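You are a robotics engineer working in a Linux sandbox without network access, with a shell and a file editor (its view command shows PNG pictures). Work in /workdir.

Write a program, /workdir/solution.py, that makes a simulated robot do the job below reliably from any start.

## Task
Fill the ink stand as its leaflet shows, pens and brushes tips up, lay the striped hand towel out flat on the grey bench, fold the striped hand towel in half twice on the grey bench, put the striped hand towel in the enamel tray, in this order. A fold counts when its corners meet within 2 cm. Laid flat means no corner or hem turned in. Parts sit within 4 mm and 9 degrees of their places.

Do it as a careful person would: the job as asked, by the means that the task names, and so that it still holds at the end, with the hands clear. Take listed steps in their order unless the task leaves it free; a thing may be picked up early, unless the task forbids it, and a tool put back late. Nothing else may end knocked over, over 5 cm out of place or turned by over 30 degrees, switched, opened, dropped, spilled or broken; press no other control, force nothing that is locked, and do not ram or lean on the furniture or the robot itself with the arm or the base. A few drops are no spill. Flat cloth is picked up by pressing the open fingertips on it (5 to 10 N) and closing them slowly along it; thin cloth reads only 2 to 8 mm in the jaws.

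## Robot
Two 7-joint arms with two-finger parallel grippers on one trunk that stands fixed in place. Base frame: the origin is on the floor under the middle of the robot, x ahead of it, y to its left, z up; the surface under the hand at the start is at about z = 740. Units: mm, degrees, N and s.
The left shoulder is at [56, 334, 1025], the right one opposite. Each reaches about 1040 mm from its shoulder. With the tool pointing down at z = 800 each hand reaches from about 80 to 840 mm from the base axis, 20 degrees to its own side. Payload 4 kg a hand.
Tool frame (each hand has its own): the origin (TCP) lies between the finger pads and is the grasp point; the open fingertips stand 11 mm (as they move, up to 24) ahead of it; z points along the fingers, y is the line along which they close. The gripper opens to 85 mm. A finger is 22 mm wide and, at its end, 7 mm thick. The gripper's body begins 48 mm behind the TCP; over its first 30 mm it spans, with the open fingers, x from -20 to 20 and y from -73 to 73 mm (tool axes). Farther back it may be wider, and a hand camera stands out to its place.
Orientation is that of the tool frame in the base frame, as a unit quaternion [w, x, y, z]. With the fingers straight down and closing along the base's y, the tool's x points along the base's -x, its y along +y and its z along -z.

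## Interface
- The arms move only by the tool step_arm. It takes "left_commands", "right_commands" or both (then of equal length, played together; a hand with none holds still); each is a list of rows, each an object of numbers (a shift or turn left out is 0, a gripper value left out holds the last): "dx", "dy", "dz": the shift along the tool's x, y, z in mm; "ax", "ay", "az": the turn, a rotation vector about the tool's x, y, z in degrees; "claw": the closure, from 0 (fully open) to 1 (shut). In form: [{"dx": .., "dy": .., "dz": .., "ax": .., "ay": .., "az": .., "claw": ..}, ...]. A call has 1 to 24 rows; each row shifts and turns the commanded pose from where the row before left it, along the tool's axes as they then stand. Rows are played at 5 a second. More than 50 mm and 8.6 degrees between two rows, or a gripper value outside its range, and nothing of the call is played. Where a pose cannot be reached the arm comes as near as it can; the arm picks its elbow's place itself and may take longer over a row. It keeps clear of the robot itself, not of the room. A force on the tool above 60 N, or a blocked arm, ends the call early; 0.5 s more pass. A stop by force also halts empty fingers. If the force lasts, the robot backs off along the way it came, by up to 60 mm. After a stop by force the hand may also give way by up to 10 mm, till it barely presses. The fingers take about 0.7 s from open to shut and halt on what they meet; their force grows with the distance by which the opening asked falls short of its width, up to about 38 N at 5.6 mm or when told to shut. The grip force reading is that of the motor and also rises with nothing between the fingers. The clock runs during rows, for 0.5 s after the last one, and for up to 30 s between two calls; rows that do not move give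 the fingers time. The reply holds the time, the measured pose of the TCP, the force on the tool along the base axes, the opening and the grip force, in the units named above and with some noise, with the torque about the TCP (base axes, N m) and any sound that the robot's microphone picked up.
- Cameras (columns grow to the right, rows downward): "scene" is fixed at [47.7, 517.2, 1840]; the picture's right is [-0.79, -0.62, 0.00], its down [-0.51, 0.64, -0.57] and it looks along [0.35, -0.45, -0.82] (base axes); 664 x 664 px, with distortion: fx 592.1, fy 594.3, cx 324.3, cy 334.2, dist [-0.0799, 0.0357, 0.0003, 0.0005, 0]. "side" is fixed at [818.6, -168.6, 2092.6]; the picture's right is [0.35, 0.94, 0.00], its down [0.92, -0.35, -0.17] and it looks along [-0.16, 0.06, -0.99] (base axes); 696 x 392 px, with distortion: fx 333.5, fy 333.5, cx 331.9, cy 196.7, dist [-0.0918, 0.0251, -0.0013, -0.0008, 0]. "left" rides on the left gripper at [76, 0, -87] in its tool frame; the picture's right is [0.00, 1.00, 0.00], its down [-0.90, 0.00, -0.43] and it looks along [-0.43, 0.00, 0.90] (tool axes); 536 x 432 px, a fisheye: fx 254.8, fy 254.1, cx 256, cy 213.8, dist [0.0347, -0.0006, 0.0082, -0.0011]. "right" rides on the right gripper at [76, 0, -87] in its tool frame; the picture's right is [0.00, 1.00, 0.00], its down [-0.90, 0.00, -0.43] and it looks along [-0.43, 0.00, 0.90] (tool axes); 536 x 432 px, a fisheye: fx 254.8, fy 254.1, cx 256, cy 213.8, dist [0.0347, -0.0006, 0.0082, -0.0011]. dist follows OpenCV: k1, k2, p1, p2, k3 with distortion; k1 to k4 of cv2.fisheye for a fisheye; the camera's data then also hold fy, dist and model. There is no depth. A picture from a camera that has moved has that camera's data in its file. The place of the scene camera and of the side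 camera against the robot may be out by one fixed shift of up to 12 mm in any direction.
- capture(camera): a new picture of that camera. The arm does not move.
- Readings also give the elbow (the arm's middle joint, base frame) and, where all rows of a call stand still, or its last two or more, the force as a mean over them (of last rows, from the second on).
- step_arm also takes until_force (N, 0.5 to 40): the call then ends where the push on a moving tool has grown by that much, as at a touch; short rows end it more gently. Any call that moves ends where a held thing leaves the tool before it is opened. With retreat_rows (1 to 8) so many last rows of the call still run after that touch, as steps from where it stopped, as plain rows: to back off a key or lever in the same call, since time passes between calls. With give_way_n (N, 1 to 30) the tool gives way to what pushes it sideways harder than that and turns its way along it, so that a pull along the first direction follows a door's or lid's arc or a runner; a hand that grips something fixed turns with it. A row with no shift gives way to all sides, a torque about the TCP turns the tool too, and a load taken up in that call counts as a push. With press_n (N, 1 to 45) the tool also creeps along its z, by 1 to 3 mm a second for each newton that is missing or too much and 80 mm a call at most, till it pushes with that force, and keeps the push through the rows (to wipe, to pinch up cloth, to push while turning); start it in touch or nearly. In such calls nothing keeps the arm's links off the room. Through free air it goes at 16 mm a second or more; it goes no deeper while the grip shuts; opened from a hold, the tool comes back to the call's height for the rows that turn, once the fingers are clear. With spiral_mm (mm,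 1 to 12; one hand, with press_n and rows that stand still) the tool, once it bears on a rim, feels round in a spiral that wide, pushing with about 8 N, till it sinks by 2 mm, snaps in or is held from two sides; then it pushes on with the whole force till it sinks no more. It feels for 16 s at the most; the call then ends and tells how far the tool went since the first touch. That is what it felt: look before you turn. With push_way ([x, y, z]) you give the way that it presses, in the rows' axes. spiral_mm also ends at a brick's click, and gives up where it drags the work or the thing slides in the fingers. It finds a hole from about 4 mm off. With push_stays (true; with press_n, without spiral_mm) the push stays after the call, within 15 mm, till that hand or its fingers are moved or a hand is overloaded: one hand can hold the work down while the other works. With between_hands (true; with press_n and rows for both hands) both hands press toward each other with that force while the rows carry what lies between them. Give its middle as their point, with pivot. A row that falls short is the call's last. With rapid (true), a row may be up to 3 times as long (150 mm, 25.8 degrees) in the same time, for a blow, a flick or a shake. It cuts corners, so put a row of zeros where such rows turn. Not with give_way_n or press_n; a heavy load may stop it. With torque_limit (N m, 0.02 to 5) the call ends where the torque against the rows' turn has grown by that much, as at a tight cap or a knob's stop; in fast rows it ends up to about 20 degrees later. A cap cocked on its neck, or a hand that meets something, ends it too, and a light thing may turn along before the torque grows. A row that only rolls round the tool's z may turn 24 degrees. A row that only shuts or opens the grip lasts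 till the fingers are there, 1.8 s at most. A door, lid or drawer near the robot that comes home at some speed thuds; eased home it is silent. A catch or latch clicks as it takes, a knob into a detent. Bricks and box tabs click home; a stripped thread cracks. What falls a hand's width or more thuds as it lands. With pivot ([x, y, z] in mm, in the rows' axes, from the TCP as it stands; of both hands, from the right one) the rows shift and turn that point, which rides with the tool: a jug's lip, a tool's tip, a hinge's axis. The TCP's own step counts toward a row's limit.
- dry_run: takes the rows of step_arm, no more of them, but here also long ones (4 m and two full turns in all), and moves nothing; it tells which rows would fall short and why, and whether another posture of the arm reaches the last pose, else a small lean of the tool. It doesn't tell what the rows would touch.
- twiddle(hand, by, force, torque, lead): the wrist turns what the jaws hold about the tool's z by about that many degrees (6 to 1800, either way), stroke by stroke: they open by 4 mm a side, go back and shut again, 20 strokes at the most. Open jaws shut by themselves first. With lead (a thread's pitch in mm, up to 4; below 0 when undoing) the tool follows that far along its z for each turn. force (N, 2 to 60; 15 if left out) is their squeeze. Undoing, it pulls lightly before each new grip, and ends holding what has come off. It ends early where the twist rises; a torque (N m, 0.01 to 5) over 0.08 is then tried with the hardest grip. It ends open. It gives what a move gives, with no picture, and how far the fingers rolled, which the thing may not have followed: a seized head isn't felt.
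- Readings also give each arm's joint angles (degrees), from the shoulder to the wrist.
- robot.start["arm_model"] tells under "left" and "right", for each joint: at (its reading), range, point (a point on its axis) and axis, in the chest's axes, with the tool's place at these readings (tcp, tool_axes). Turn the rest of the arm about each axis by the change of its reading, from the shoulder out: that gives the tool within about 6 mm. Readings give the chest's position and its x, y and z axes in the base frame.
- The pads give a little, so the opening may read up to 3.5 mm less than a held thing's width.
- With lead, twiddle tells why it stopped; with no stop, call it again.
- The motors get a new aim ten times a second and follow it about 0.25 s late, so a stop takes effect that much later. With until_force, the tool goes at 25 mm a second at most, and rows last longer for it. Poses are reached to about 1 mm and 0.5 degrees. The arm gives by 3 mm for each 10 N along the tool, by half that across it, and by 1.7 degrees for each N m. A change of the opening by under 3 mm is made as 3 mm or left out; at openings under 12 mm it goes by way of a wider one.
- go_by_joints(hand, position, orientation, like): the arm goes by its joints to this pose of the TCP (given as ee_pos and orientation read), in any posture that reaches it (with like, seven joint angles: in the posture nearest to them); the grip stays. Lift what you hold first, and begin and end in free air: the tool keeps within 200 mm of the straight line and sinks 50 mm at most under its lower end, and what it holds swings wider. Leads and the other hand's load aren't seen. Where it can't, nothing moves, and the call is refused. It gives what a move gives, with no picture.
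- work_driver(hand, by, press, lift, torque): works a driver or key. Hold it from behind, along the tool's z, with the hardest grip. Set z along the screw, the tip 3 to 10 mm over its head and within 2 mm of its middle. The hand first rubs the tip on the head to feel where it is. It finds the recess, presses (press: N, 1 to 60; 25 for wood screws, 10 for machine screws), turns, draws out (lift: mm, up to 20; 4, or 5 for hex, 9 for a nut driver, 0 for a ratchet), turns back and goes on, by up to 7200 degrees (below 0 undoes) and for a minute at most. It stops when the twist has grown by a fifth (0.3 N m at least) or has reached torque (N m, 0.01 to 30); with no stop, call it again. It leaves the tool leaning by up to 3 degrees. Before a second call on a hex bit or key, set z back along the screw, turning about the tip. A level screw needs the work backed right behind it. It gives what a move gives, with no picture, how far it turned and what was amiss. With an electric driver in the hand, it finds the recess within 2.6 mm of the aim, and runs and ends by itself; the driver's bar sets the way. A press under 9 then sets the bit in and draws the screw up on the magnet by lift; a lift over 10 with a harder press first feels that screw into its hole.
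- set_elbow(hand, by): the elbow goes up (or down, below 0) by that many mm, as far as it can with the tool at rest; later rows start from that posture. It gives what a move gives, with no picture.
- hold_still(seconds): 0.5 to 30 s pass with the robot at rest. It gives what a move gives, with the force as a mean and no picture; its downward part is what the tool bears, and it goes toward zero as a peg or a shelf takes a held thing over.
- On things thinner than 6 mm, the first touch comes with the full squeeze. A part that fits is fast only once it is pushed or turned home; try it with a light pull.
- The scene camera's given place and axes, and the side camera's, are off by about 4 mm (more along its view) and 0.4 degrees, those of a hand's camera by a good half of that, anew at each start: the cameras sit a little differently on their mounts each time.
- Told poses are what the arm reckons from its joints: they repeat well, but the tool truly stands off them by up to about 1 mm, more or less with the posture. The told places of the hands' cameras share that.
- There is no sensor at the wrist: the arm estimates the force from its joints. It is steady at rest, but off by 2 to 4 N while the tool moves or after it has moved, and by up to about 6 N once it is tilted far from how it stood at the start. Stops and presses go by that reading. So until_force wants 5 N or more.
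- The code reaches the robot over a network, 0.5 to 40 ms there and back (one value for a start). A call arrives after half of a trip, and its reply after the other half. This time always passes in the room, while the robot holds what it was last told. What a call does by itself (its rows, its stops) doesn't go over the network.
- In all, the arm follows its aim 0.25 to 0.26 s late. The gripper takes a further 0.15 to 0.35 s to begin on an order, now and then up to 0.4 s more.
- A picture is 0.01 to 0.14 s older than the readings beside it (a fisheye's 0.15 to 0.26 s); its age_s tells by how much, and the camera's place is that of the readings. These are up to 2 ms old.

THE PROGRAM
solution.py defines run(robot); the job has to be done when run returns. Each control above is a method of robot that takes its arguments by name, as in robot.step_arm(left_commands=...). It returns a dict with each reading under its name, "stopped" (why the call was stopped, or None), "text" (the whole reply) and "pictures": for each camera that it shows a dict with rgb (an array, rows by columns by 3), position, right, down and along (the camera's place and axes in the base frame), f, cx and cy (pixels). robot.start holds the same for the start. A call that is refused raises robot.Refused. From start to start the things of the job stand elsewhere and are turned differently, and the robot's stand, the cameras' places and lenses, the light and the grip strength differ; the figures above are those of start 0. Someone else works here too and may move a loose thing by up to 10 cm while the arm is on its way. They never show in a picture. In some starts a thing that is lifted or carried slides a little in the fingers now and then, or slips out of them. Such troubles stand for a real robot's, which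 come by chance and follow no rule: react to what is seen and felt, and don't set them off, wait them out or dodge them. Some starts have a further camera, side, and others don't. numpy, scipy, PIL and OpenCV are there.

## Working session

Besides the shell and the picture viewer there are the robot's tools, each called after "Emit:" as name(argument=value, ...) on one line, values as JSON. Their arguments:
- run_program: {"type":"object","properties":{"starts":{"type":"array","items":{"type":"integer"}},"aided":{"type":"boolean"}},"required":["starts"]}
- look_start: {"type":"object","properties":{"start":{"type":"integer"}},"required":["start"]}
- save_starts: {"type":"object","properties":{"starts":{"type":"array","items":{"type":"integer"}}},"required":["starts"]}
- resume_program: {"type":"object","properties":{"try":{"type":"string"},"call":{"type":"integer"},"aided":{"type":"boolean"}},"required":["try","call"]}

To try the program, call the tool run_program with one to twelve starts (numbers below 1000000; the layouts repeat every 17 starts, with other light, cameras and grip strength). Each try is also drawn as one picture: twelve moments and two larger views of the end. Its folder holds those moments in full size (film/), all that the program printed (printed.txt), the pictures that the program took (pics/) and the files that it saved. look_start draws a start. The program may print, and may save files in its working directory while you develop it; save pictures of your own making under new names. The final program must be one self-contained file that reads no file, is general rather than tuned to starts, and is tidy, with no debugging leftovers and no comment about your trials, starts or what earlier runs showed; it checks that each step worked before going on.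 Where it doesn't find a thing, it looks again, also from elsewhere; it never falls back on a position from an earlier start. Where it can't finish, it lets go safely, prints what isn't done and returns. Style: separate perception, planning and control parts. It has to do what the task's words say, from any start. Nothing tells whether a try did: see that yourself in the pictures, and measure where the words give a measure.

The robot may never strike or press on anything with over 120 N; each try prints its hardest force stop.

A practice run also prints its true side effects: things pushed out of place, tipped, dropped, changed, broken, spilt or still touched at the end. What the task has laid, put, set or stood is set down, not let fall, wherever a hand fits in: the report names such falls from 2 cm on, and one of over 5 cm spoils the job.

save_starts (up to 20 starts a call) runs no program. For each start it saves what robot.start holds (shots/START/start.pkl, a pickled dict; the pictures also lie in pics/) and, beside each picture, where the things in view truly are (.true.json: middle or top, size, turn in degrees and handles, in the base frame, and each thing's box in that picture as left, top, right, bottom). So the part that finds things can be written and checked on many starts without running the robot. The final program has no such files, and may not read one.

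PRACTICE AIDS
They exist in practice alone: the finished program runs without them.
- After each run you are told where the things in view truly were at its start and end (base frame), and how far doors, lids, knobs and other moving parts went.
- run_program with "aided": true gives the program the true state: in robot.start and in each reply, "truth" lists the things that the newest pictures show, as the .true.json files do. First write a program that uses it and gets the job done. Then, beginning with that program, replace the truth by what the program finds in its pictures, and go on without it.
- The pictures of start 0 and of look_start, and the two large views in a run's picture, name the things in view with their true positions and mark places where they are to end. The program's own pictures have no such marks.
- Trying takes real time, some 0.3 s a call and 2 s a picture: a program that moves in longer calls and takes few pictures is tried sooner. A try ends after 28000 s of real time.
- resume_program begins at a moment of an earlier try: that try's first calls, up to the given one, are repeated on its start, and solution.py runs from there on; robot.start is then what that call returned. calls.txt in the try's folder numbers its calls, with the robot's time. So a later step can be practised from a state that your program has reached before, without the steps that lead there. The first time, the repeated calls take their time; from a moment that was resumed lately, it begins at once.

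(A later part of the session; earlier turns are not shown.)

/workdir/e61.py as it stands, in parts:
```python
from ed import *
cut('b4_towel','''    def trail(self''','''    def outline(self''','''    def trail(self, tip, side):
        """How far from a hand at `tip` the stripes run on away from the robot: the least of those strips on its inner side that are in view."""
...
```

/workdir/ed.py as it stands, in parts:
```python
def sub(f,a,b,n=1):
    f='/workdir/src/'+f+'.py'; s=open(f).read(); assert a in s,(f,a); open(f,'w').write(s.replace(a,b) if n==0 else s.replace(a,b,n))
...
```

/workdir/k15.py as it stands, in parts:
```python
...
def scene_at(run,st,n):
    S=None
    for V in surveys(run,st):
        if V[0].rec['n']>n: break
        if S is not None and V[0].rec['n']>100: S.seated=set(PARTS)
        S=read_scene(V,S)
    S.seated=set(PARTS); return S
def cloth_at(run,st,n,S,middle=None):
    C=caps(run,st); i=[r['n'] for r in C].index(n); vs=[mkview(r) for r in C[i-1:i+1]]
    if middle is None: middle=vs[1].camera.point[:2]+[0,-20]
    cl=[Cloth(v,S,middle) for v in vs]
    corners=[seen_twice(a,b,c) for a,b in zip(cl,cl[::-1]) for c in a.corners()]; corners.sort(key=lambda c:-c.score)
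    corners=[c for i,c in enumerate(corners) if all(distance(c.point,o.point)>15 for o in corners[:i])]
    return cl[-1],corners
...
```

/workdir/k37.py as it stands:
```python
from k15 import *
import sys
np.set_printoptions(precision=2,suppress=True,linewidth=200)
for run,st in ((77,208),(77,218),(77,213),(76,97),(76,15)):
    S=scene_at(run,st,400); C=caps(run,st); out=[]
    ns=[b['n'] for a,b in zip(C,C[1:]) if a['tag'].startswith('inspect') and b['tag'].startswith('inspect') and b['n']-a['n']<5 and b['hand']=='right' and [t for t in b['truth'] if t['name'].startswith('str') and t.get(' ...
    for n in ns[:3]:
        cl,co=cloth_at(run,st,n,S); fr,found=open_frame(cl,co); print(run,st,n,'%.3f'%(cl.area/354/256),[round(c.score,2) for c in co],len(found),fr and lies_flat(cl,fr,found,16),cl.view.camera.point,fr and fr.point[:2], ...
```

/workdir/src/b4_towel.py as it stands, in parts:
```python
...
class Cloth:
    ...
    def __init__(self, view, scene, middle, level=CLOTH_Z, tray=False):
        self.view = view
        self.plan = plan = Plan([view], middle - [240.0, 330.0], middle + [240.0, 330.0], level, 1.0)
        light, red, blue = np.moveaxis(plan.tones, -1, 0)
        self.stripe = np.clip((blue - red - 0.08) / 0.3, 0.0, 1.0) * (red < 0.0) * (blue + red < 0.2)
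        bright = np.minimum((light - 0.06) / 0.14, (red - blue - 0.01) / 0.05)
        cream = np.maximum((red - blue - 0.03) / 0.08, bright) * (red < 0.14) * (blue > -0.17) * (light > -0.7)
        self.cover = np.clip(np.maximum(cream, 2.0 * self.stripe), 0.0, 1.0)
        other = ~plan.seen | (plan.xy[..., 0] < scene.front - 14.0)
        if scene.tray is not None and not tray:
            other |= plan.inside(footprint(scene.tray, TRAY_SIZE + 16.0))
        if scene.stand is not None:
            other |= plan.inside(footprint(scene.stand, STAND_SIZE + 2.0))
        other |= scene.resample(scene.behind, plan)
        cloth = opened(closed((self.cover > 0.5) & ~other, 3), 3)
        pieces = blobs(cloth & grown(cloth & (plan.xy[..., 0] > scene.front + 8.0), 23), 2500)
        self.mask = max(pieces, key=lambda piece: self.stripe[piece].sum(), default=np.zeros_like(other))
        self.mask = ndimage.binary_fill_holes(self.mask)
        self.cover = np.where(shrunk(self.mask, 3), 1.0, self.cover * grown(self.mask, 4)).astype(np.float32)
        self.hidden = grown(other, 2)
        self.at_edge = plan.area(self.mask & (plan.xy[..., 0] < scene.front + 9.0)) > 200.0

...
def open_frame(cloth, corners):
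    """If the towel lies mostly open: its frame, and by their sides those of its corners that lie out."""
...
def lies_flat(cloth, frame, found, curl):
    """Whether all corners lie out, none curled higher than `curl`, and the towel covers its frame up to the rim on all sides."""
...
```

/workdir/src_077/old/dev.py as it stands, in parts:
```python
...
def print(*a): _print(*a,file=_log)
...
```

View /workdir/v/a.jpg

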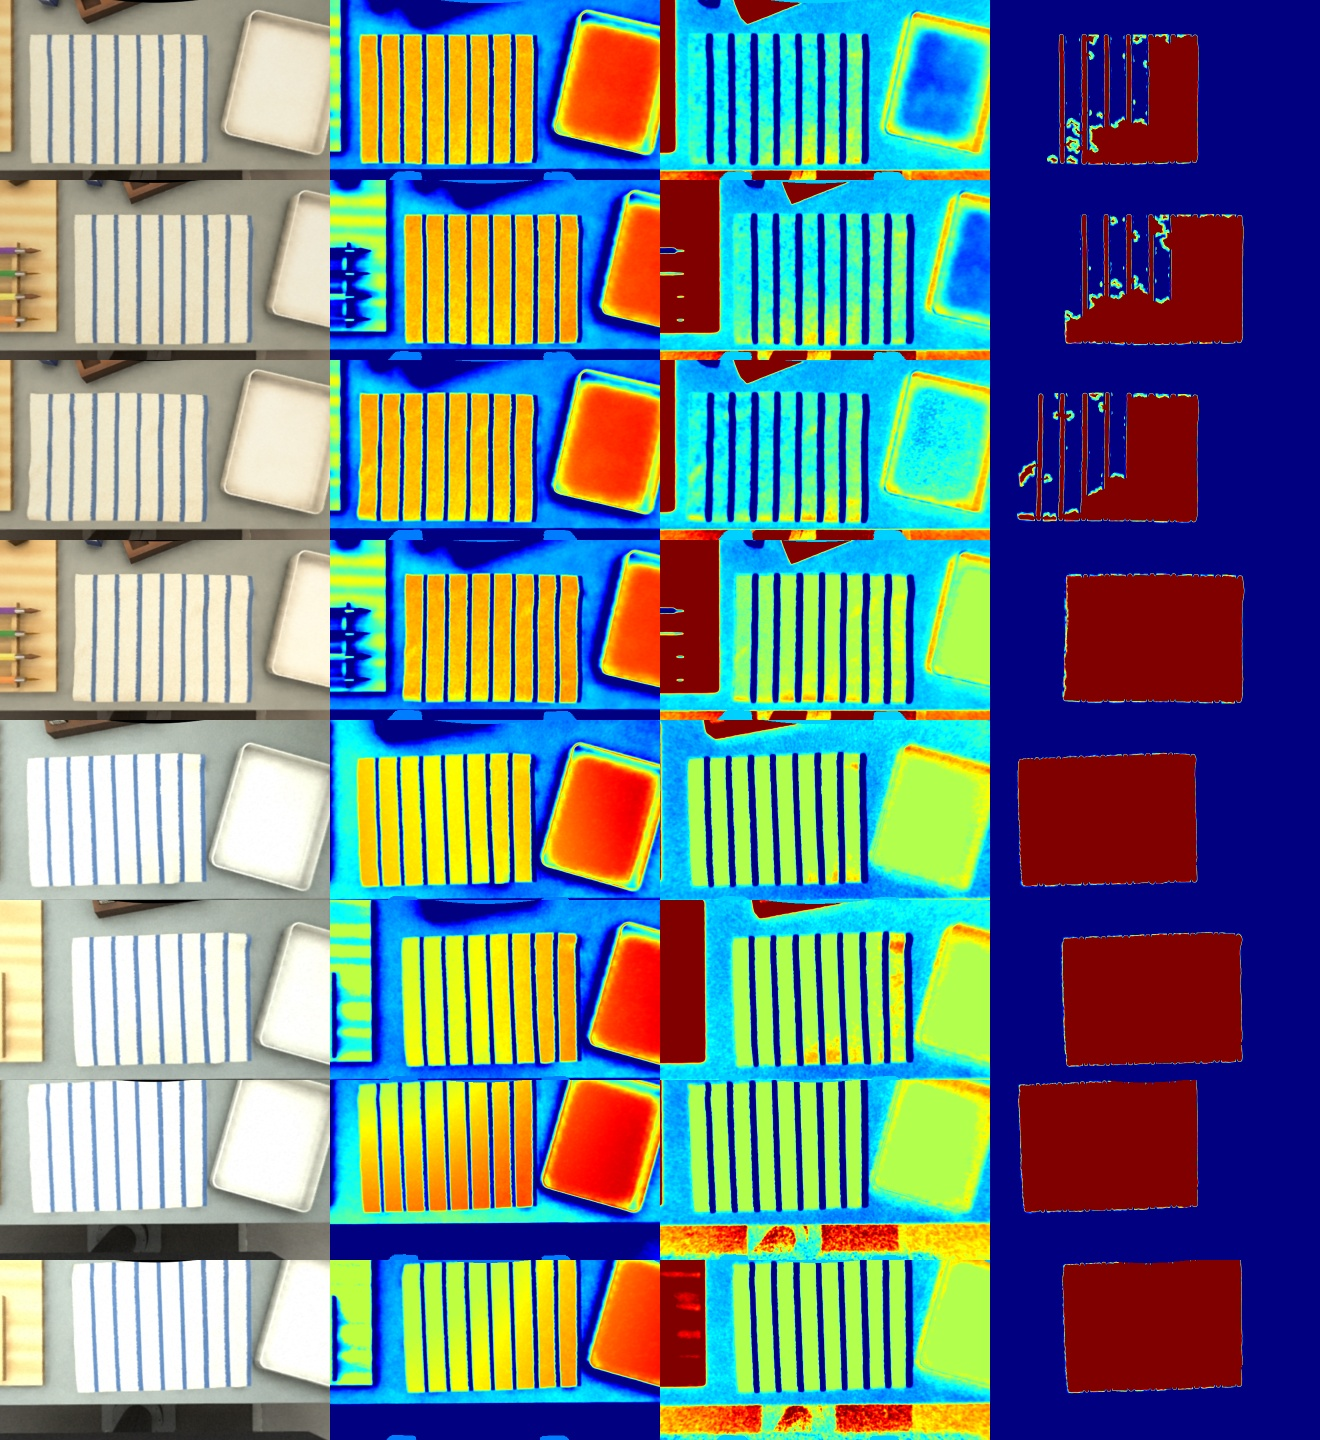

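```bash
cd /workdir; cp -r src src_078; python3 - <<'E'
from ed import *
sub('b4_towel',"        bright = np.minimum((light - 0.06) / 0.14, (red - blue - 0.01) / 0.05)\n","        bright = np.maximum((light - 0.16) / 0.14, np.minimum((light - 0.06) / 0.14, (red - blue - 0.01) / 0.05))\n")
E
./mk.sh z_log y12; cat > k40.py <<'E'
from k15 import *
np.set_printoptions(precision=2,suppress=True,linewidth=200)
for run,st,n in ((78,29,116),(78,29,171),(77,208,540),(77,208,581),(78,79,186)):
    S=scene_at(run,st,n); cl,co=cloth_at(run,st,n,S); fr,found=open_frame(cl,co); print(run,st,n,'%.3f'%(cl.area/354/256),[round(c.score,2) for c in co],len(found),fr and lies_flat(cl,fr,found,16),flush=True)
E
python3 k40.py & python3 k37.py; wait; cat src/c1_plan.py | sed -n 1,313p
```

```text
78 29 116 1.007 [0.9, 0.86, 0.86, 0.8] 4 True
77 208 500 1.002 [0.96, 0.84, 0.74] 3 False [ 405.33 -103.52 1082.  ] [ 403.28 -121.61]
77 208 540 1.008 [0.91, 0.82, 0.82, 0.81] 4 True [ 405.13 -104.41 1083.88] [ 404.89 -121.09]
77 208 581 1.002 [0.88, 0.83, 0.73, 0.69] 4 True [ 334.84 -103.6  1083.37] [ 402.83 -120.53]
78 29 171 0.997 [0.97, 0.89, 0.88, 0.87] 4 True
77 218 269 1.011 [0.93, 0.91, 0.81, 0.74] 4 True [ 345.44  -87.93 1086.37] [ 346.2  -109.77]
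77 218 498 1.008 [0.98, 0.92, 0.87, 0.58] 4 True [ 347.94  -87.73 1086.67] [ 347.58 -107.25]
77 208 540 1.010 [0.91, 0.85, 0.82, 0.81] 4 True
77 218 511 1.008 [0.98, 0.91, 0.86, 0.59] 4 True [ 347.95  -87.93 1086.17] [ 348.06 -106.65]
77 208 581 1.003 [0.88, 0.87, 0.73, 0.69] 4 True
77 213 271 1.012 [0.91, 0.86, 0.83, 0.31] 3 False [ 361.09 -167.34 1089.18] [ 360.45 -188.63]
77 213 285 1.018 [0.88, 0.87, 0.85, 0.38] 3 False [ 361.4  -167.35 1089.27] [ 359.8  -185.47]
77 213 328 1.020 [0.9, 0.77, 0.73, 0.73] 4 True [ 290.69 -162.16 1089.77] [ 365.58 -188.  ]
78 79 186 1.001 [0.95, 0.94, 0.89, 0.29] 3 False
76 97 88 1.011 [0.97, 0.91, 0.9, 0.87] 4 True [ 385.9 -122.7 1085.4] [ 388.48 -141.79]
76 97 101 1.011 [0.96, 0.9, 0.9, 0.85] 4 True [ 385.9 -121.4 1084.6] [ 388.44 -139.98]
76 15 70 1.015 [0.99, 0.96, 0.92, 0.9] 4 True [ 442.8  -18.5 1084.9] [442.51 -40.93]
76 15 83 1.016 [0.98, 0.97, 0.92, 0.91] 4 True [ 443.2  -18.4 1084.9] [443.46 -41.4 ]
# --------------------------------------------------------------------------------------
# Planning: clearance and grips
# --------------------------------------------------------------------------------------

def hand_points(opening):
    """Points on the outside of a hand and its camera, in the tool frame."""
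    half, tip = opening / 2, FINGER_REACH - 13.0 * (opening / 85.0) ** 3
    finger = np.vstack([box_points((-11, half, tip - 38), (11, half + 7, tip), 3),
                        box_points((-15, half, tip - 62), (15, half + 26, tip - 42), 3),
                        box_points((-20, 10, -78), (20, 50 + half * 0.55, -52), 3)])
    body = [ring_points(radius, z, 10) for radius, z in ((39, -85), (40, -110), (44, -140), (46, -180), (46, -230), (50, -300))]
    return np.vstack([finger, finger * [1, -1, 1], *body, CAMERA_MOUNT + box_points((-21, -21, -26), (21, 21, 14), 3)])


class Relief:
    """A height map of all that the hands have to keep clear of; before the first survey, a cautious guess."""

    CELL = 4.0

    def __init__(self, scene, without=None, towel=True):
        self.plan = plan = Plan([], (60.0, -1000.0), (1150.0, 760.0), BENCH_Z, self.CELL)
        if scene is None:
            self.heights, self.wall = BENCH_Z + np.where(plan.xy[..., 0] < 640.0, 190.0, 290.0), -650.0
            return
        bench = scene.resample(scene.bench, plan)
        known = np.zeros(bench.shape, bool)
        heights = np.full(bench.shape, BENCH_Z, np.float32)

        def add(mask, top):
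            heights[mask] = np.maximum(heights, top)[mask]
            known[grown(mask, 14 / self.CELL)] = True

        if scene.board is not None:
            add(plan.inside(footprint(scene.board, scene.board_size)), BOARD_TOP)
        if scene.tray is not None:
            floor = plan.inside(footprint(scene.tray, TRAY_SIZE - 30.0))
            add(floor, TRAY_FLOOR)
            add(plan.inside(footprint(scene.tray, TRAY_SIZE + 6.0)) & ~floor, TRAY_TOP)
        if scene.stand is not None:
            add(plan.inside(footprint(scene.stand, STAND_SIZE + 4.0)), STAND_TOP)
            for part in scene.seated - {without}:
                seat = scene.seat_of(part)
                if part.shape is BOTTLE:
                    add(plan.inside(footprint(seat, (32.0, 32.0))), SEAT_Z + 39.0)
                add(plan.near(seat.point, {BOTTLE: 12.0, POT: 19.0, PEN: 10.0}[part.shape]), SEAT_Z + part.shape.height)
        for part, spots in scene.spots.items():
            if part.shape is not PEN and spots and part not in scene.seated:
                add(plan.near(spots[0], 27.0), BENCH_Z if part is without else scene.floor_under(spots[0]) + part.shape.height)
        if scene.towel is not None:
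            cloth = scene.resample(scene.towel, plan)
            rise = np.minimum(85.0, 15.0 + 2.0 * self.CELL * ndimage.distance_transform_edt(cloth))
            add(cloth, BENCH_Z + rise * towel)
        if scene.leaflet is not None:
            local = scene.leaflet.local(np.dstack([plan.xy, heights]))
            add((local[..., 0] > -5.0) & (local[..., 0] < 280.0) & (np.abs(local[..., 1]) < 225.0), BENCH_Z + np.minimum(2.05 * (local[..., 0] + 5.0), 275.0))
        add(opened(shrunk(bench, 3) & scene.resample(scene.plan.seen & ~scene.bare, plan) & ~known, 2), BENCH_Z + 50.0)
        self.wall = float(plan.xy[bench][:, 1].min())
        heights[plan.xy[..., 1] < self.wall + 30.0] = 2000.0
        self.heights = heights
        free = bench & (heights < BENCH_Z + 1.0) & scene.resample(scene.plan.seen, plan)
        self.room = (ndimage.distance_transform_edt(free) * self.CELL).astype(np.float32)

    def clearance(self, pose, points):
        """The least height of these tool points above what lies under them."""
        world = pose.place(points)
        cells = np.clip(np.round((world[:, :2] - self.plan.low) / self.CELL).astype(int), 0, np.array(self.heights.shape) - 1)
        return float((world[:, 2] - self.heights[cells[:, 0], cells[:, 1]]).min())

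    def free_places(self, room, cost, count=150):
        """Bare places of the bench with so much room around them, the cheapest first."""
        places, rooms = self.plan.xy[::4, ::4].reshape(-1, 2), self.room[::4, ::4].ravel()
        places, rooms = places[rooms >= room], rooms[rooms >= room]
        return places[np.argsort(cost(places, rooms))][:count]


def crossing_level(hand, start, goal, relief, points):
    """The height at which a hand can go straight from above one pose to above another."""
    across = path_through(hand, [start.at_height(BENCH_Z), start.at_height(BENCH_Z), goal.at_height(BENCH_Z)], 8.0)
    return BENCH_Z + 22.0 - min(relief.clearance(pose, points) for pose in across)


@dataclass
class Swing:
    """A crossing by the joints, and the strain on the way up to it and down from it."""
    leaving: Pose
    arrival: Pose
    joints: np.ndarray
    strain: float


def swing_route(arm, joints, start, goals, level, relief, points):
    """A way by the joints from above `start` to above the first goal, into the posture that suits all goals best."""
    for higher in (0.0, 30.0, 65.0, 110.0, 170.0):
        leaving, arrival = (pose.at_height(max(pose.point[2], level + higher)) for pose in (start, goals[0]))
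        first = joints
        for pose in path_through(arm.hand, [start, leaving]):
            first = arm.followed(first, pose)
        last, strain = arm.best_posture(first, [arrival] + path_through(arm.hand, [arrival, *goals]), relief.wall)
        swing = [arm.links(first + (last - first) * share)[0] for share in np.linspace(0.0, 1.0, 30)]
        if min(relief.clearance(pose, points) for pose in swing) > 20.0:
            return Swing(leaving, arrival, last, strain)
    return None


def camera_above(hand, point, height, facing, tilt=0.0):
    """The tool pose that puts its camera this high over a point, the wrist leaning away from the camera by `tilt`."""
    axes = tool_axes(facing, -tilt * way(facing))
    return Pose(at(point, BENCH_Z + height) - axes @ CAMERA_MOUNT, axes)


def viewpoint(hand, relief, point, height, facing=None, tilts=(0.0, 15.0, -12.0, 28.0), load=None):
    """A tool pose that is in reach and clear of things, with the camera over a point; None if there is none."""
    points = hand_points(85.0) if load is None else np.vstack([hand_points(20.0), load])
    if facing is None:
        facing = heading(at(point, 0.0) - shoulder(hand))
    for higher in (0.0, 50.0, 100.0, 160.0):
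        for turned in (0.0, 40.0, -40.0, 80.0, -80.0, 115.0, -115.0):
            for tilt in tilts:
                pose = camera_above(hand, point, height + higher, facing + turned, tilt)
                if reachable(hand, pose) and relief.clearance(pose, points) > 20.0:
                    return pose
    return None


@dataclass
class Grip:
    """A hand's hold on a part: the tool's frame in the part's frame."""
    hand: str
    part: Part
    tool: Pose
    opening: float
    end_seen: float = None

    def tool_for(self, frame):
        return Pose(frame.place(self.tool.point), frame.axes @ self.tool.axes)

    def part_in(self, tool):
        axes = tool.axes @ self.tool.axes.T
        return Pose(tool.point - axes @ self.tool.point, axes)

    @property
    def load(self):
        return self.tool.local(np.vstack([*self.part.shape.pieces, UP * self.part.shape.height]))


def on_its_side(frame):
    """The same axis as `frame`, rolled so that x points down and y is level."""
    axis = frame.axes[:, 2]
    level = unit(np.cross(UP, axis))
    return Pose(frame.point, np.array([np.cross(level, axis), level, axis]).T)


def standing_grips(hand, part, tilt=0.0):
    """From above, on the upper part of the body. With the wrist leaning away from the camera by `tilt`, the arm reaches farther."""
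    return [Grip(hand, part, Pose(UP * 47.0, tool_axes(facing, -tilt * way(facing))), part.shape.width + 22.0)
            for facing in range(0, 360, 90 if part.shape is BOTTLE else 15)]


def lying_grips(hand, part, frame, floor, slanted):
    """Across a lying part. A slanted grip comes from the side of its top, so that the hand can then stand it up."""
    grips = []
    for angle, flip in ((40.0, 1.0),) if slanted else ((90.0, 1.0), (90.0, -1.0)):
        cos, sin = way(angle)
        along = {(PEN, True): 62.0, (PEN, False): 60.0, (BOTTLE, True): 37.0, (BOTTLE, False): 20.0, (POT, True): 38.0, (POT, False): 26.0}[part.shape, slanted]
        axes = np.array([[-cos * flip, 0.0, -sin * flip], [0.0, flip, 0.0], [sin, 0.0, -cos]]).T
        lowest = -(frame.axes @ axes @ box_points((-11, 0, 0), (11, 0, FINGER_REACH)).T)[2].min()
        above = max(8.0, floor + 1.5 + lowest - frame.place(UP * (along - 11.0 * slanted))[2])
        grips.append(Grip(hand, part, Pose(np.array([-above, 0.0, along]), axes), part.shape.width + (16.0 if part.shape is PEN else 22.0)))
    return grips


def best_grip(grips, frame, relief, least=-1.0):
    """Of the grips in reach, the one with the most room for the hand and the least roll of the wrist."""
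    scored = []
    for grip in grips:
        tool = grip.tool_for(frame)
        if reachable(grip.hand, tool) and reachable(grip.hand, tool.shifted(UP * 45.0)):
            rooms = [relief.clearance(tool, hand_points(grip.opening + more)) for more in (0.0, 14.0)]
            if rooms[0] > least:
                scored.append((min(rooms[0], 5.0) + 0.3 * min(rooms[1], 5.0) - 0.03 * wrist_roll(grip.hand, tool), grip))
    return max(scored, key=lambda entry: entry[0])[1] if scored else None


def resting_place(grip, relief, near, floor_lying, lying, avoid=()):
    """Where the held part can be set down so that the right hand can take it on from there."""
    part, hand = grip.part, grip.hand

    def cost(places, rooms):
        return 0.25 * np.linalg.norm(places - near[:2], axis=1) - np.minimum(rooms, 90.0)

    for place in relief.free_places(45.0, cost, 400):
        if any(distance(place, spot) < 60.0 for spot in avoid) or not 330.0 < distance(place, shoulder("right")) < 640.0:
            continue
        if lying:
            frames = [lying_frame(place - way(angle) * part.shape.height / 2, floor_lying, angle) for angle in (-90, -60, -120, -30, -150, 0, 180)]
        else:
            frames = [level_frame(place, BENCH_Z, angle) for angle in range(0, 360, 30)]
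            frames.sort(key=lambda frame: wrist_roll(hand, grip.tool_for(frame)))
        for frame in frames:
            tool = grip.tool_for(frame)
            if not reachable(hand, tool, 115.0):
                continue
            points = np.vstack([hand_points(grip.opening), grip.load])
            own_low = tool.place(points)[:, 2].min() - BENCH_Z
            if relief.clearance(tool, points) < min(own_low, 10.0) - 0.5:
                continue
            if not lying or best_grip(lying_grips("right", part, frame, BENCH_Z, True), frame, relief) is not None:
                return frame
    return None


def seating_frame(grip, scene, relief, opening):
    """The part's frame in its seat, turned so that the hand has room.

    A pen's flats go square to the stand, unless the next pen is in already and would hide the hole.
    """
    part = grip.part
    base = facing_and_lean(grip.hand, grip.tool_for(level_frame((0.0, 0.0), 0.0, 0.0)).axes)[0]
    if part.shape is PEN and scene.seated & set(PARTS[PARTS.index(part):]):
        facings = (-60.0, -120.0, -50.0, -130.0)
    elif part.shape is PEN:
        facings = (-60.0, -120.0, -90.0, -75.0, -105.0) if opening > 12.1 else (-90.0, -75.0, -105.0, -60.0)
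    else:
        facings = (0.0, 90.0, -90.0)
    frames = [scene.seat_of(part, facing - base) for facing in facings]
    body = hand_points(grip.opening)
    body = body[body[:, 2] < -30.0]
    frames = [frame for frame in frames if reachable(grip.hand, grip.tool_for(frame), 135.0)]
    return max(frames, key=lambda frame: min(8.0, relief.clearance(grip.tool_for(frame), body)), default=None)


def plan_pick(part, frame, scene, relief):
    """The part's frame as it rests, a grip for it, and whether to "seat" it from there or first "stand" or "lay" it elsewhere."""
    middle = frame.place(UP * part.shape.height / 2)
    floor = scene.floor_under(middle)
    if tilt_of(frame) < 45.0 and part.shape is not PEN:
        floors = {scene.floor_under(middle + at(way(angle) * 19.0, 0.0)) for angle in range(0, 360, 45)}
        level = len(floors) == 1 and tilt_of(frame) < 5.0
        if level and abs(frame.point[2] - floor) < 9.0:
            frame = frame.at_height(floor)
        choices = [(standing_grips("right", part, tilt), "seat") for tilt in (0.0, 16.0) if level]
        choices += [(standing_grips(hand, part, tilt), "stand") for tilt in (0.0, 16.0, 30.0) for hand in ("right", "left")]
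    else:
        frame = on_its_side(frame)
        rest = PEN_REST if floor == BOARD_TOP else floor + 6.0
        if part.shape is PEN and abs(tilt_of(frame) - 90.0) < 3.0 and abs(frame.point[2] - rest) < 7.5:
            frame = frame.at_height(rest)
        choices = [(lying_grips("right", part, frame, floor, True), "seat" if part.shape is PEN else "stand")]
        if part.shape is not PEN:
            choices.append((lying_grips("left", part, frame, floor, True), "stand"))
        choices += [(lying_grips(hand, part, frame, floor, False), "lay") for hand in ("right", "left")]
    solid = Relief(scene, without=part, towel=False)
    for heights, least in ((relief, -1.0), (solid, -1.0), (solid, -30.0)):
        for grips, then in choices:
            grip = best_grip([grip for grip in grips if then != "seat" or seating_frame(grip, scene, solid, 12.0)], frame, heights, least)
            if grip is not None:
                return frame, grip, then
    return frame, None, None


def towel_in_the_way(scene):
    """Whether the towel lies on the stand or against a part that is still to be seated."""
    if scene.towel is None:
        return False
    plan, reach = scene.plan, np.zeros_like(scene.towel)
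    if scene.stand is None:
        return True
    reach |= plan.inside(footprint(scene.stand, STAND_SIZE + 8.0))
    for part, spots in scene.spots.items():
        if part.shape is not PEN and part not in scene.seated:
            if not spots:
                return True
            reach |= plan.near(spots[0], 40.0)
    return plan.area(reach & scene.towel) > 60.0


def towel_handles(scene):
    """Points well inside the heap, away from the stand and the parts, to lift it by."""
    plan, cloth = scene.plan, scene.towel.copy()
    if scene.stand is not None:
        cloth &= ~plan.inside(footprint(scene.stand, STAND_SIZE + 50.0))
    for spots in scene.spots.values():
        if spots:
            cloth &= ~plan.near(spots[0], 45.0)
    depth, handles = ndimage.distance_transform_edt(cloth), []
    while depth.max() > 0 and len(handles) < 4:
        handles.append(plan.xy.reshape(-1, 2)[depth.argmax()])
        depth[plan.near(handles[-1], 45.0)] = 0
    return handles


def leaning_pose(hand, point, facing):
    """The tool at a point, with the wrist leaning towards the shoulder as little as will do."""
    poses = [Pose(point, tool_axes(facing, unit((shoulder(hand) - point)[:2]) * lean)) for lean in (0.0, 10.0, 20.0, 30.0, 40.0)]
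    return next((pose for pose in poses if reachable(hand, pose, 140.0)), poses[0])


def towel_siding(scene):
    """A bare place for the heap while the stand is filled, and the way in which it has the most room."""
    relief = Relief(scene, towel=False)
    taken = relief.room == 0
    if scene.stand is not None:
        lane = level_frame(scene.stand.place([25.0, -150.0, 0.0]), BENCH_Z, scene.stand.yaw)
        taken |= relief.plan.inside(footprint(lane, (90.0, 110.0)))
    room = ndimage.distance_transform_edt(~taken) * relief.CELL
    places = relief.plan.xy
    span = np.linalg.norm(places - shoulder("right")[:2], axis=-1)
    score = np.where((span > 290.0) & (span < 640.0), np.minimum(room, 130.0) - 0.04 * span, -1000.0)
    place = places.reshape(-1, 2)[score.argmax()]
    angle = max(range(0, 180, 15), key=lambda angle: relief.plan.values(room, place + np.outer([-60.0, 60.0], way(angle))).min())
    return place, way(angle)
```

```bash
cd /workdir; sed -n 1,302p src/c2_towel.py | grep -n -A28 "^class Hold\|^def crease_holds\|^def packet_hold"; cat src/z_log.py | sed -n 1,60p; cat src/a_head.py | sed -n 1,25p
```

```text
44:class Hold:
45-    """A pinch on the towel: where the tool presses, and how it shifts while the jaws close."""
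46-    hand: str
47-    tool: Pose
48-    opening: float
49-    shift: np.ndarray
50-    camera_inward: bool = True
51-    corner: Corner = None
52-    tilt: float = 0.0
53-    layered: bool = False
54-    thickness: tuple = (0.5, 20.0)
55-
56-    def again(self, opening):
57-        """A pinch at the place where this one's jaws met."""
58-        return replace(self, tool=self.tool.shifted(at(self.shift, 0.0)), opening=opening, shift=np.zeros(2))
59-
60-    def pose(self, frame, x, y, height, lean=(0.0, 0.0)):
61-        """The tool over a point of a frame with its jaws closing along x; y, also of the lean, is towards the hand's own side."""
62-        side = SIDE[self.hand]
63-        axes = frame.axes @ turn([0.0, lean[0], 0.0]) @ tool_axes(-90.0 * side * (1.0 if self.camera_inward else -1.0), (0.0, side * (lean[1] + self.tilt)))
64-        return Pose(frame.place([x, y * side, height]) - axes[:, 2] * FINGER_REACH, axes)
65-
66-    def near_pose(self, frame, x, y, height, lean=0.0):
67-        """Close to the robot the wrist has to lean ahead: as little as will do."""
68-        poses = [self.pose(frame, x, y, height, (more, 0.0)) for more in np.arange(lean, max(lean, 44.0) + 1.0, 2.0)]
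69-        return next((pose for pose in poses if reachable(self.hand, pose.shifted([-6.0, 0.0, 0.0]), 180.0)), poses[-1])
70-
71-
72-def pinch_pose(hand, point, facing, opening, relief, scene):
--
248:def crease_holds(crease, span, layered, relief):
249-    """Both hands on a crease that is to be, the left at its near end, with their wrists tilted clear of each other and of things.
250-
251-    Two layers need a taller ridge; the thickness in the left hand's jaws tells whether both are in it.
252-    """
253-    opening = RIDGE_OPENING if layered else HEM_OPENING
254-    body = hand_points(opening)
255-    body = body[body[:, 2] < 0.0]
256-
257-    def hold_at(hand, tilt):
258-        hold = Hold(hand, None, opening, np.zeros(2), hand == "left", None, tilt, layered)
259-        hold.tool = hold.pose(crease, 0.0, span / 2, 5.0 + 0.1 * abs(tilt), (-1.0 * layered, 0.0))
260-        if layered and hand == "left":
261-            hold.thickness = (3.0, 8.9)
262-        return hold
263-
264-    def merit(holds):
265-        room = min(relief.clearance(hold.tool, body) if reachable(hold.hand, hold.tool) else -500.0 for hold in holds)
266-        return min(room, hands_apart(*(hold.tool for hold in holds)) - 18.0, 8.0) - 0.05 * sum(abs(hold.tilt) for hold in holds)
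267-
268-    return max(([hold_at("left", left), hold_at("right", right)] for left in (0.0, 7.0, 14.0, 21.0) for right in (0.0, 7.0, -7.0, -14.0)), key=merit)
269-
270-
271-def middle_crease(frame, shift, swing):
272-    """The frame of a crease along the x of the towel's frame, shifted and swung a little; its own x points across it."""
273-    return level_frame(frame.place(at(shift, 0.0)), BENCH_Z, frame.yaw + 90.0 + swing)
274-
275-
276:def packet_hold(packet):
277-    """On the middle of the folded towel's right end: one finger rests on it, the other sweeps all layers up from the bench."""
278-    outward, tilt = -packet.frame.axes[:2, 1], 6.0
279-    point = packet.frame.point[:2] + outward * (packet.breadth / 2 + 5.0 - PACKET_OPENING / 2)
280-    tools = [tip_pose(at(point, BENCH_Z + 10.0), packet.frame.yaw, outward * tilt + packet.frame.axes[:2, 0] * lean) for lean in (0.0, 4.0, 8.0, 12.0)]
281-    return Hold("right", first_in_reach("right", tools), PACKET_OPENING, -outward * PACKET_OPENING / 2, layered=True)
282-
283-
284-def tray_route(hold, tray):
285-    """Draw the folded towel over the tray's left side and across it, the hand turning with what trails behind it.
286-
287-    It stays low, for hanging free the towel would curl up.
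288-    """
289-    start = tip_of(hold.tool)[:2] + hold.shift
290-    frame = level_frame(tray.point, BENCH_Z, wrap(tray.yaw, 180.0))
291-    lane = np.clip(frame.local(at(start, BENCH_Z))[0], -25.0, 15.0)
292-    before, over, end = (frame.place([lane, y, 0.0])[:2] for y in (125.0, 15.0, -52.0))
293-    ahead = start - unit(hold.shift) * 20.0
294-    stations = np.array([[*ahead, 55.0, 8.0], [*before, 82.0, 15.0], [*over, 72.0, 10.0], [*end, 34.0, 0.0], [*end, 16.0, 0.0]])
295-    tail, route = start + unit(hold.shift) * TAIL, []
296-    for index in np.r_[np.linspace(0.0, 3.0, 13), 4.0]:
297-        x, y, height, lean = (np.interp(index, range(5), column) for column in stations.T)
298-        behind = unit(tail - [x, y])
299-        tail = [x, y] + behind * TAIL
300-        route.append(first_in_reach("right", [tip_pose([x, y, BENCH_Z + height], heading(behind) - 90.0, behind * lean + [more, 0.0])
301-                                              for more in (0.0, 5.0, 10.0)]))
302-    return route
import sys as _sys, os as _os, re as _re, pickle as _pickle, time as _time
np.set_printoptions(precision=1, suppress=True, linewidth=220)
_logf = open('log.txt', 'w', buffering=1)
_print = print
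def log(*a): _print(*a, file=_logf)
try: RUN, START = [int(a) for a in _re.findall(r'\d+', _os.path.basename(_os.getcwd()))[:2]]
except Exception: RUN = START = 0
LIMIT = 700
class Spy:
    def __init__(s, robot):
        if 'arm_model' not in robot.start: robot.start.update({k: v for k, v in _pickle.load(open('/workdir/shots/%d/start.pkl' % (START % 17), 'rb')).items() if k in ('arm_model',)})
        s.r = robot; s.start = robot.start; s.Refused = robot.Refused; s.n = 0; s.T = {}; s.last = robot.start; s.note(robot.start); s.t0 = _time.time()
    def note(s, o):
        for t in o.get('truth') or []: s.T[t['name']] = t
    def step_arm(s, **k):
        if s.last['t'] - s.start['t'] > LIMIT: raise TimeoutError('limit')
        o = s.r.step_arm(**k); s.n += 1; s.note(o); s.last = o
        opt = {a: (np.round(np.asarray(b, float), 2).tolist()) for a, b in k.items() if not a.endswith('_commands')}
        for h in HANDS:
            if h + '_commands' in k:
                ex = [l[:110] for l in o['text'].split('\n') if ('out of reach' in l or 'first touch' in l or 'sound' in l or 'short' in l or 'clear of' in l)]
                el = o[h + '_elbow']; s.wall = s.T['grey bench']['top'][1] - 590 if 'grey bench' in s.T else -9999
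                if 'passed its' in (o['stopped'] or '') or 'block' in (o['stopped'] or ''): ex.append('STOP %s %s %s' % (np.array(o[h + '_joint angles']), el, o['stopped']))
                if el[2] < 1000 or el[1] < s.wall + 130: ex.append('ELBOW %s' % el)
                log('  #%d t%.0f %s' % (s.n, o['t'], h[0].upper()), len(k[h + '_commands']), np.array(o[h + '_ee_pos']), 'w%.1f g%.0f' % (o[h + '_gripper_width'], o[h + '_grasp_force']), 'F', np.array(o[h + '_wrist_force']), opt or '', (o['stopped'] or '')[8:90], *ex)
        return o
    def capture(s, camera):
        o = s.r.capture(camera=camera); s.n += 1; s.note(o)
        rec = {k: v for k, v in s.last.items() if k.endswith(('_pos', '_orientation', '_width', 'angles'))}
        rec['truth'] = o.get('truth'); rec['tag'] = _sys._getframe(3).f_code.co_name + '<' + _sys._getframe(4).f_code.co_name; W = getattr(s, 'worker', None)
        if W and camera in HANDS: rec['mount'] = W.mount_error[camera]; rec['bench'] = W.bench_tone[camera]
        _pickle.dump(rec, open('cap%03d.pkl' % s.n, 'wb'))
        log('  #%d cap' % s.n, camera, rec['tag'], 'wall %.0f' % (_time.time() - s.t0))
        return o
    def __getattr__(s, n):
        f = getattr(s.r, n)
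        def g(**k):
            try: o = f(**k)
            except s.Refused as e: log('* REFUSED', n, str(e)[:300]); raise
            s.n += 1; s.note(o); s.last = {**s.last, **o}
            if n != 'hold_still': log('  #%d t%.0f' % (s.n, o.get('t', 0)), n, k.get('hand'), np.array(k.get('like', [])), np.array(o.get('%s_joint angles' % k.get('hand'), [])), o.get('stopped'))
            return o
        return g

def note(what, *a):
    T = SPY.T; out = []; part = None
    if sys_caller() in ('TowelWork', 'Spreader', 'Folder'): return towel_note(what, *a)
    for x in a:
        if isinstance(x, Part): part = x; out.append(x.colour)
        elif isinstance(x, Pose):
            t = T.get(part.name if part else 'ink stand')
            c = x.place(UP * part.shape.height / 2) if part else x.point - UP * 13
            out.append('%s yaw %.1f tilt %.0f' % (c, x.yaw, tilt_of(x)))
            if t: out.append('ERR %s %.1f' % (c - t['centre'], wrap(x.yaw - t['yaw'], 90)))
        elif isinstance(x, np.ndarray): out.append(np.array2string(x, precision=2))
        elif isinstance(x, float): out.append('%.2f' % x)
        else: out.append(x)
    if what == 'examine': out.append('c%.2f' % getattr(fit_part, 'miss', 0))
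    if part and what in ('touch', 'spiral', 'seated', 'not seated', 'sight') and part.name in T and 'ink stand' in T:
        t, st = T[part.name], T['ink stand']; F = level_frame(st['centre'], SEAT_Z + part.shape.height / 2, st['yaw'] + 90)
"""Fill the ink stand, then flatten the towel, fold it twice and put it in the tray.

The file has four parts: geometry, perception (pictures to poses), planning (poses to
hand poses) and control (the arms, and the steps of the job with their checks).
Units are mm, degrees and N, in the robot's base frame.
"""
from dataclasses import dataclass, field, replace

import cv2
import numpy as np
from scipy import ndimage
from scipy.optimize import least_squares, minimize
from scipy.spatial.transform import Rotation

# --------------------------------------------------------------------------------------
# Geometry
# --------------------------------------------------------------------------------------

BENCH_Z = 740.0
HANDS = ("left", "right")
SIDE = {"left": 1.0, "right": -1.0}
CAMERA_MOUNT = np.array([76.0, 0.0, -87.0])
FINGER_REACH = 24.0
UP = np.array([0.0, 0.0, 1.0])
```

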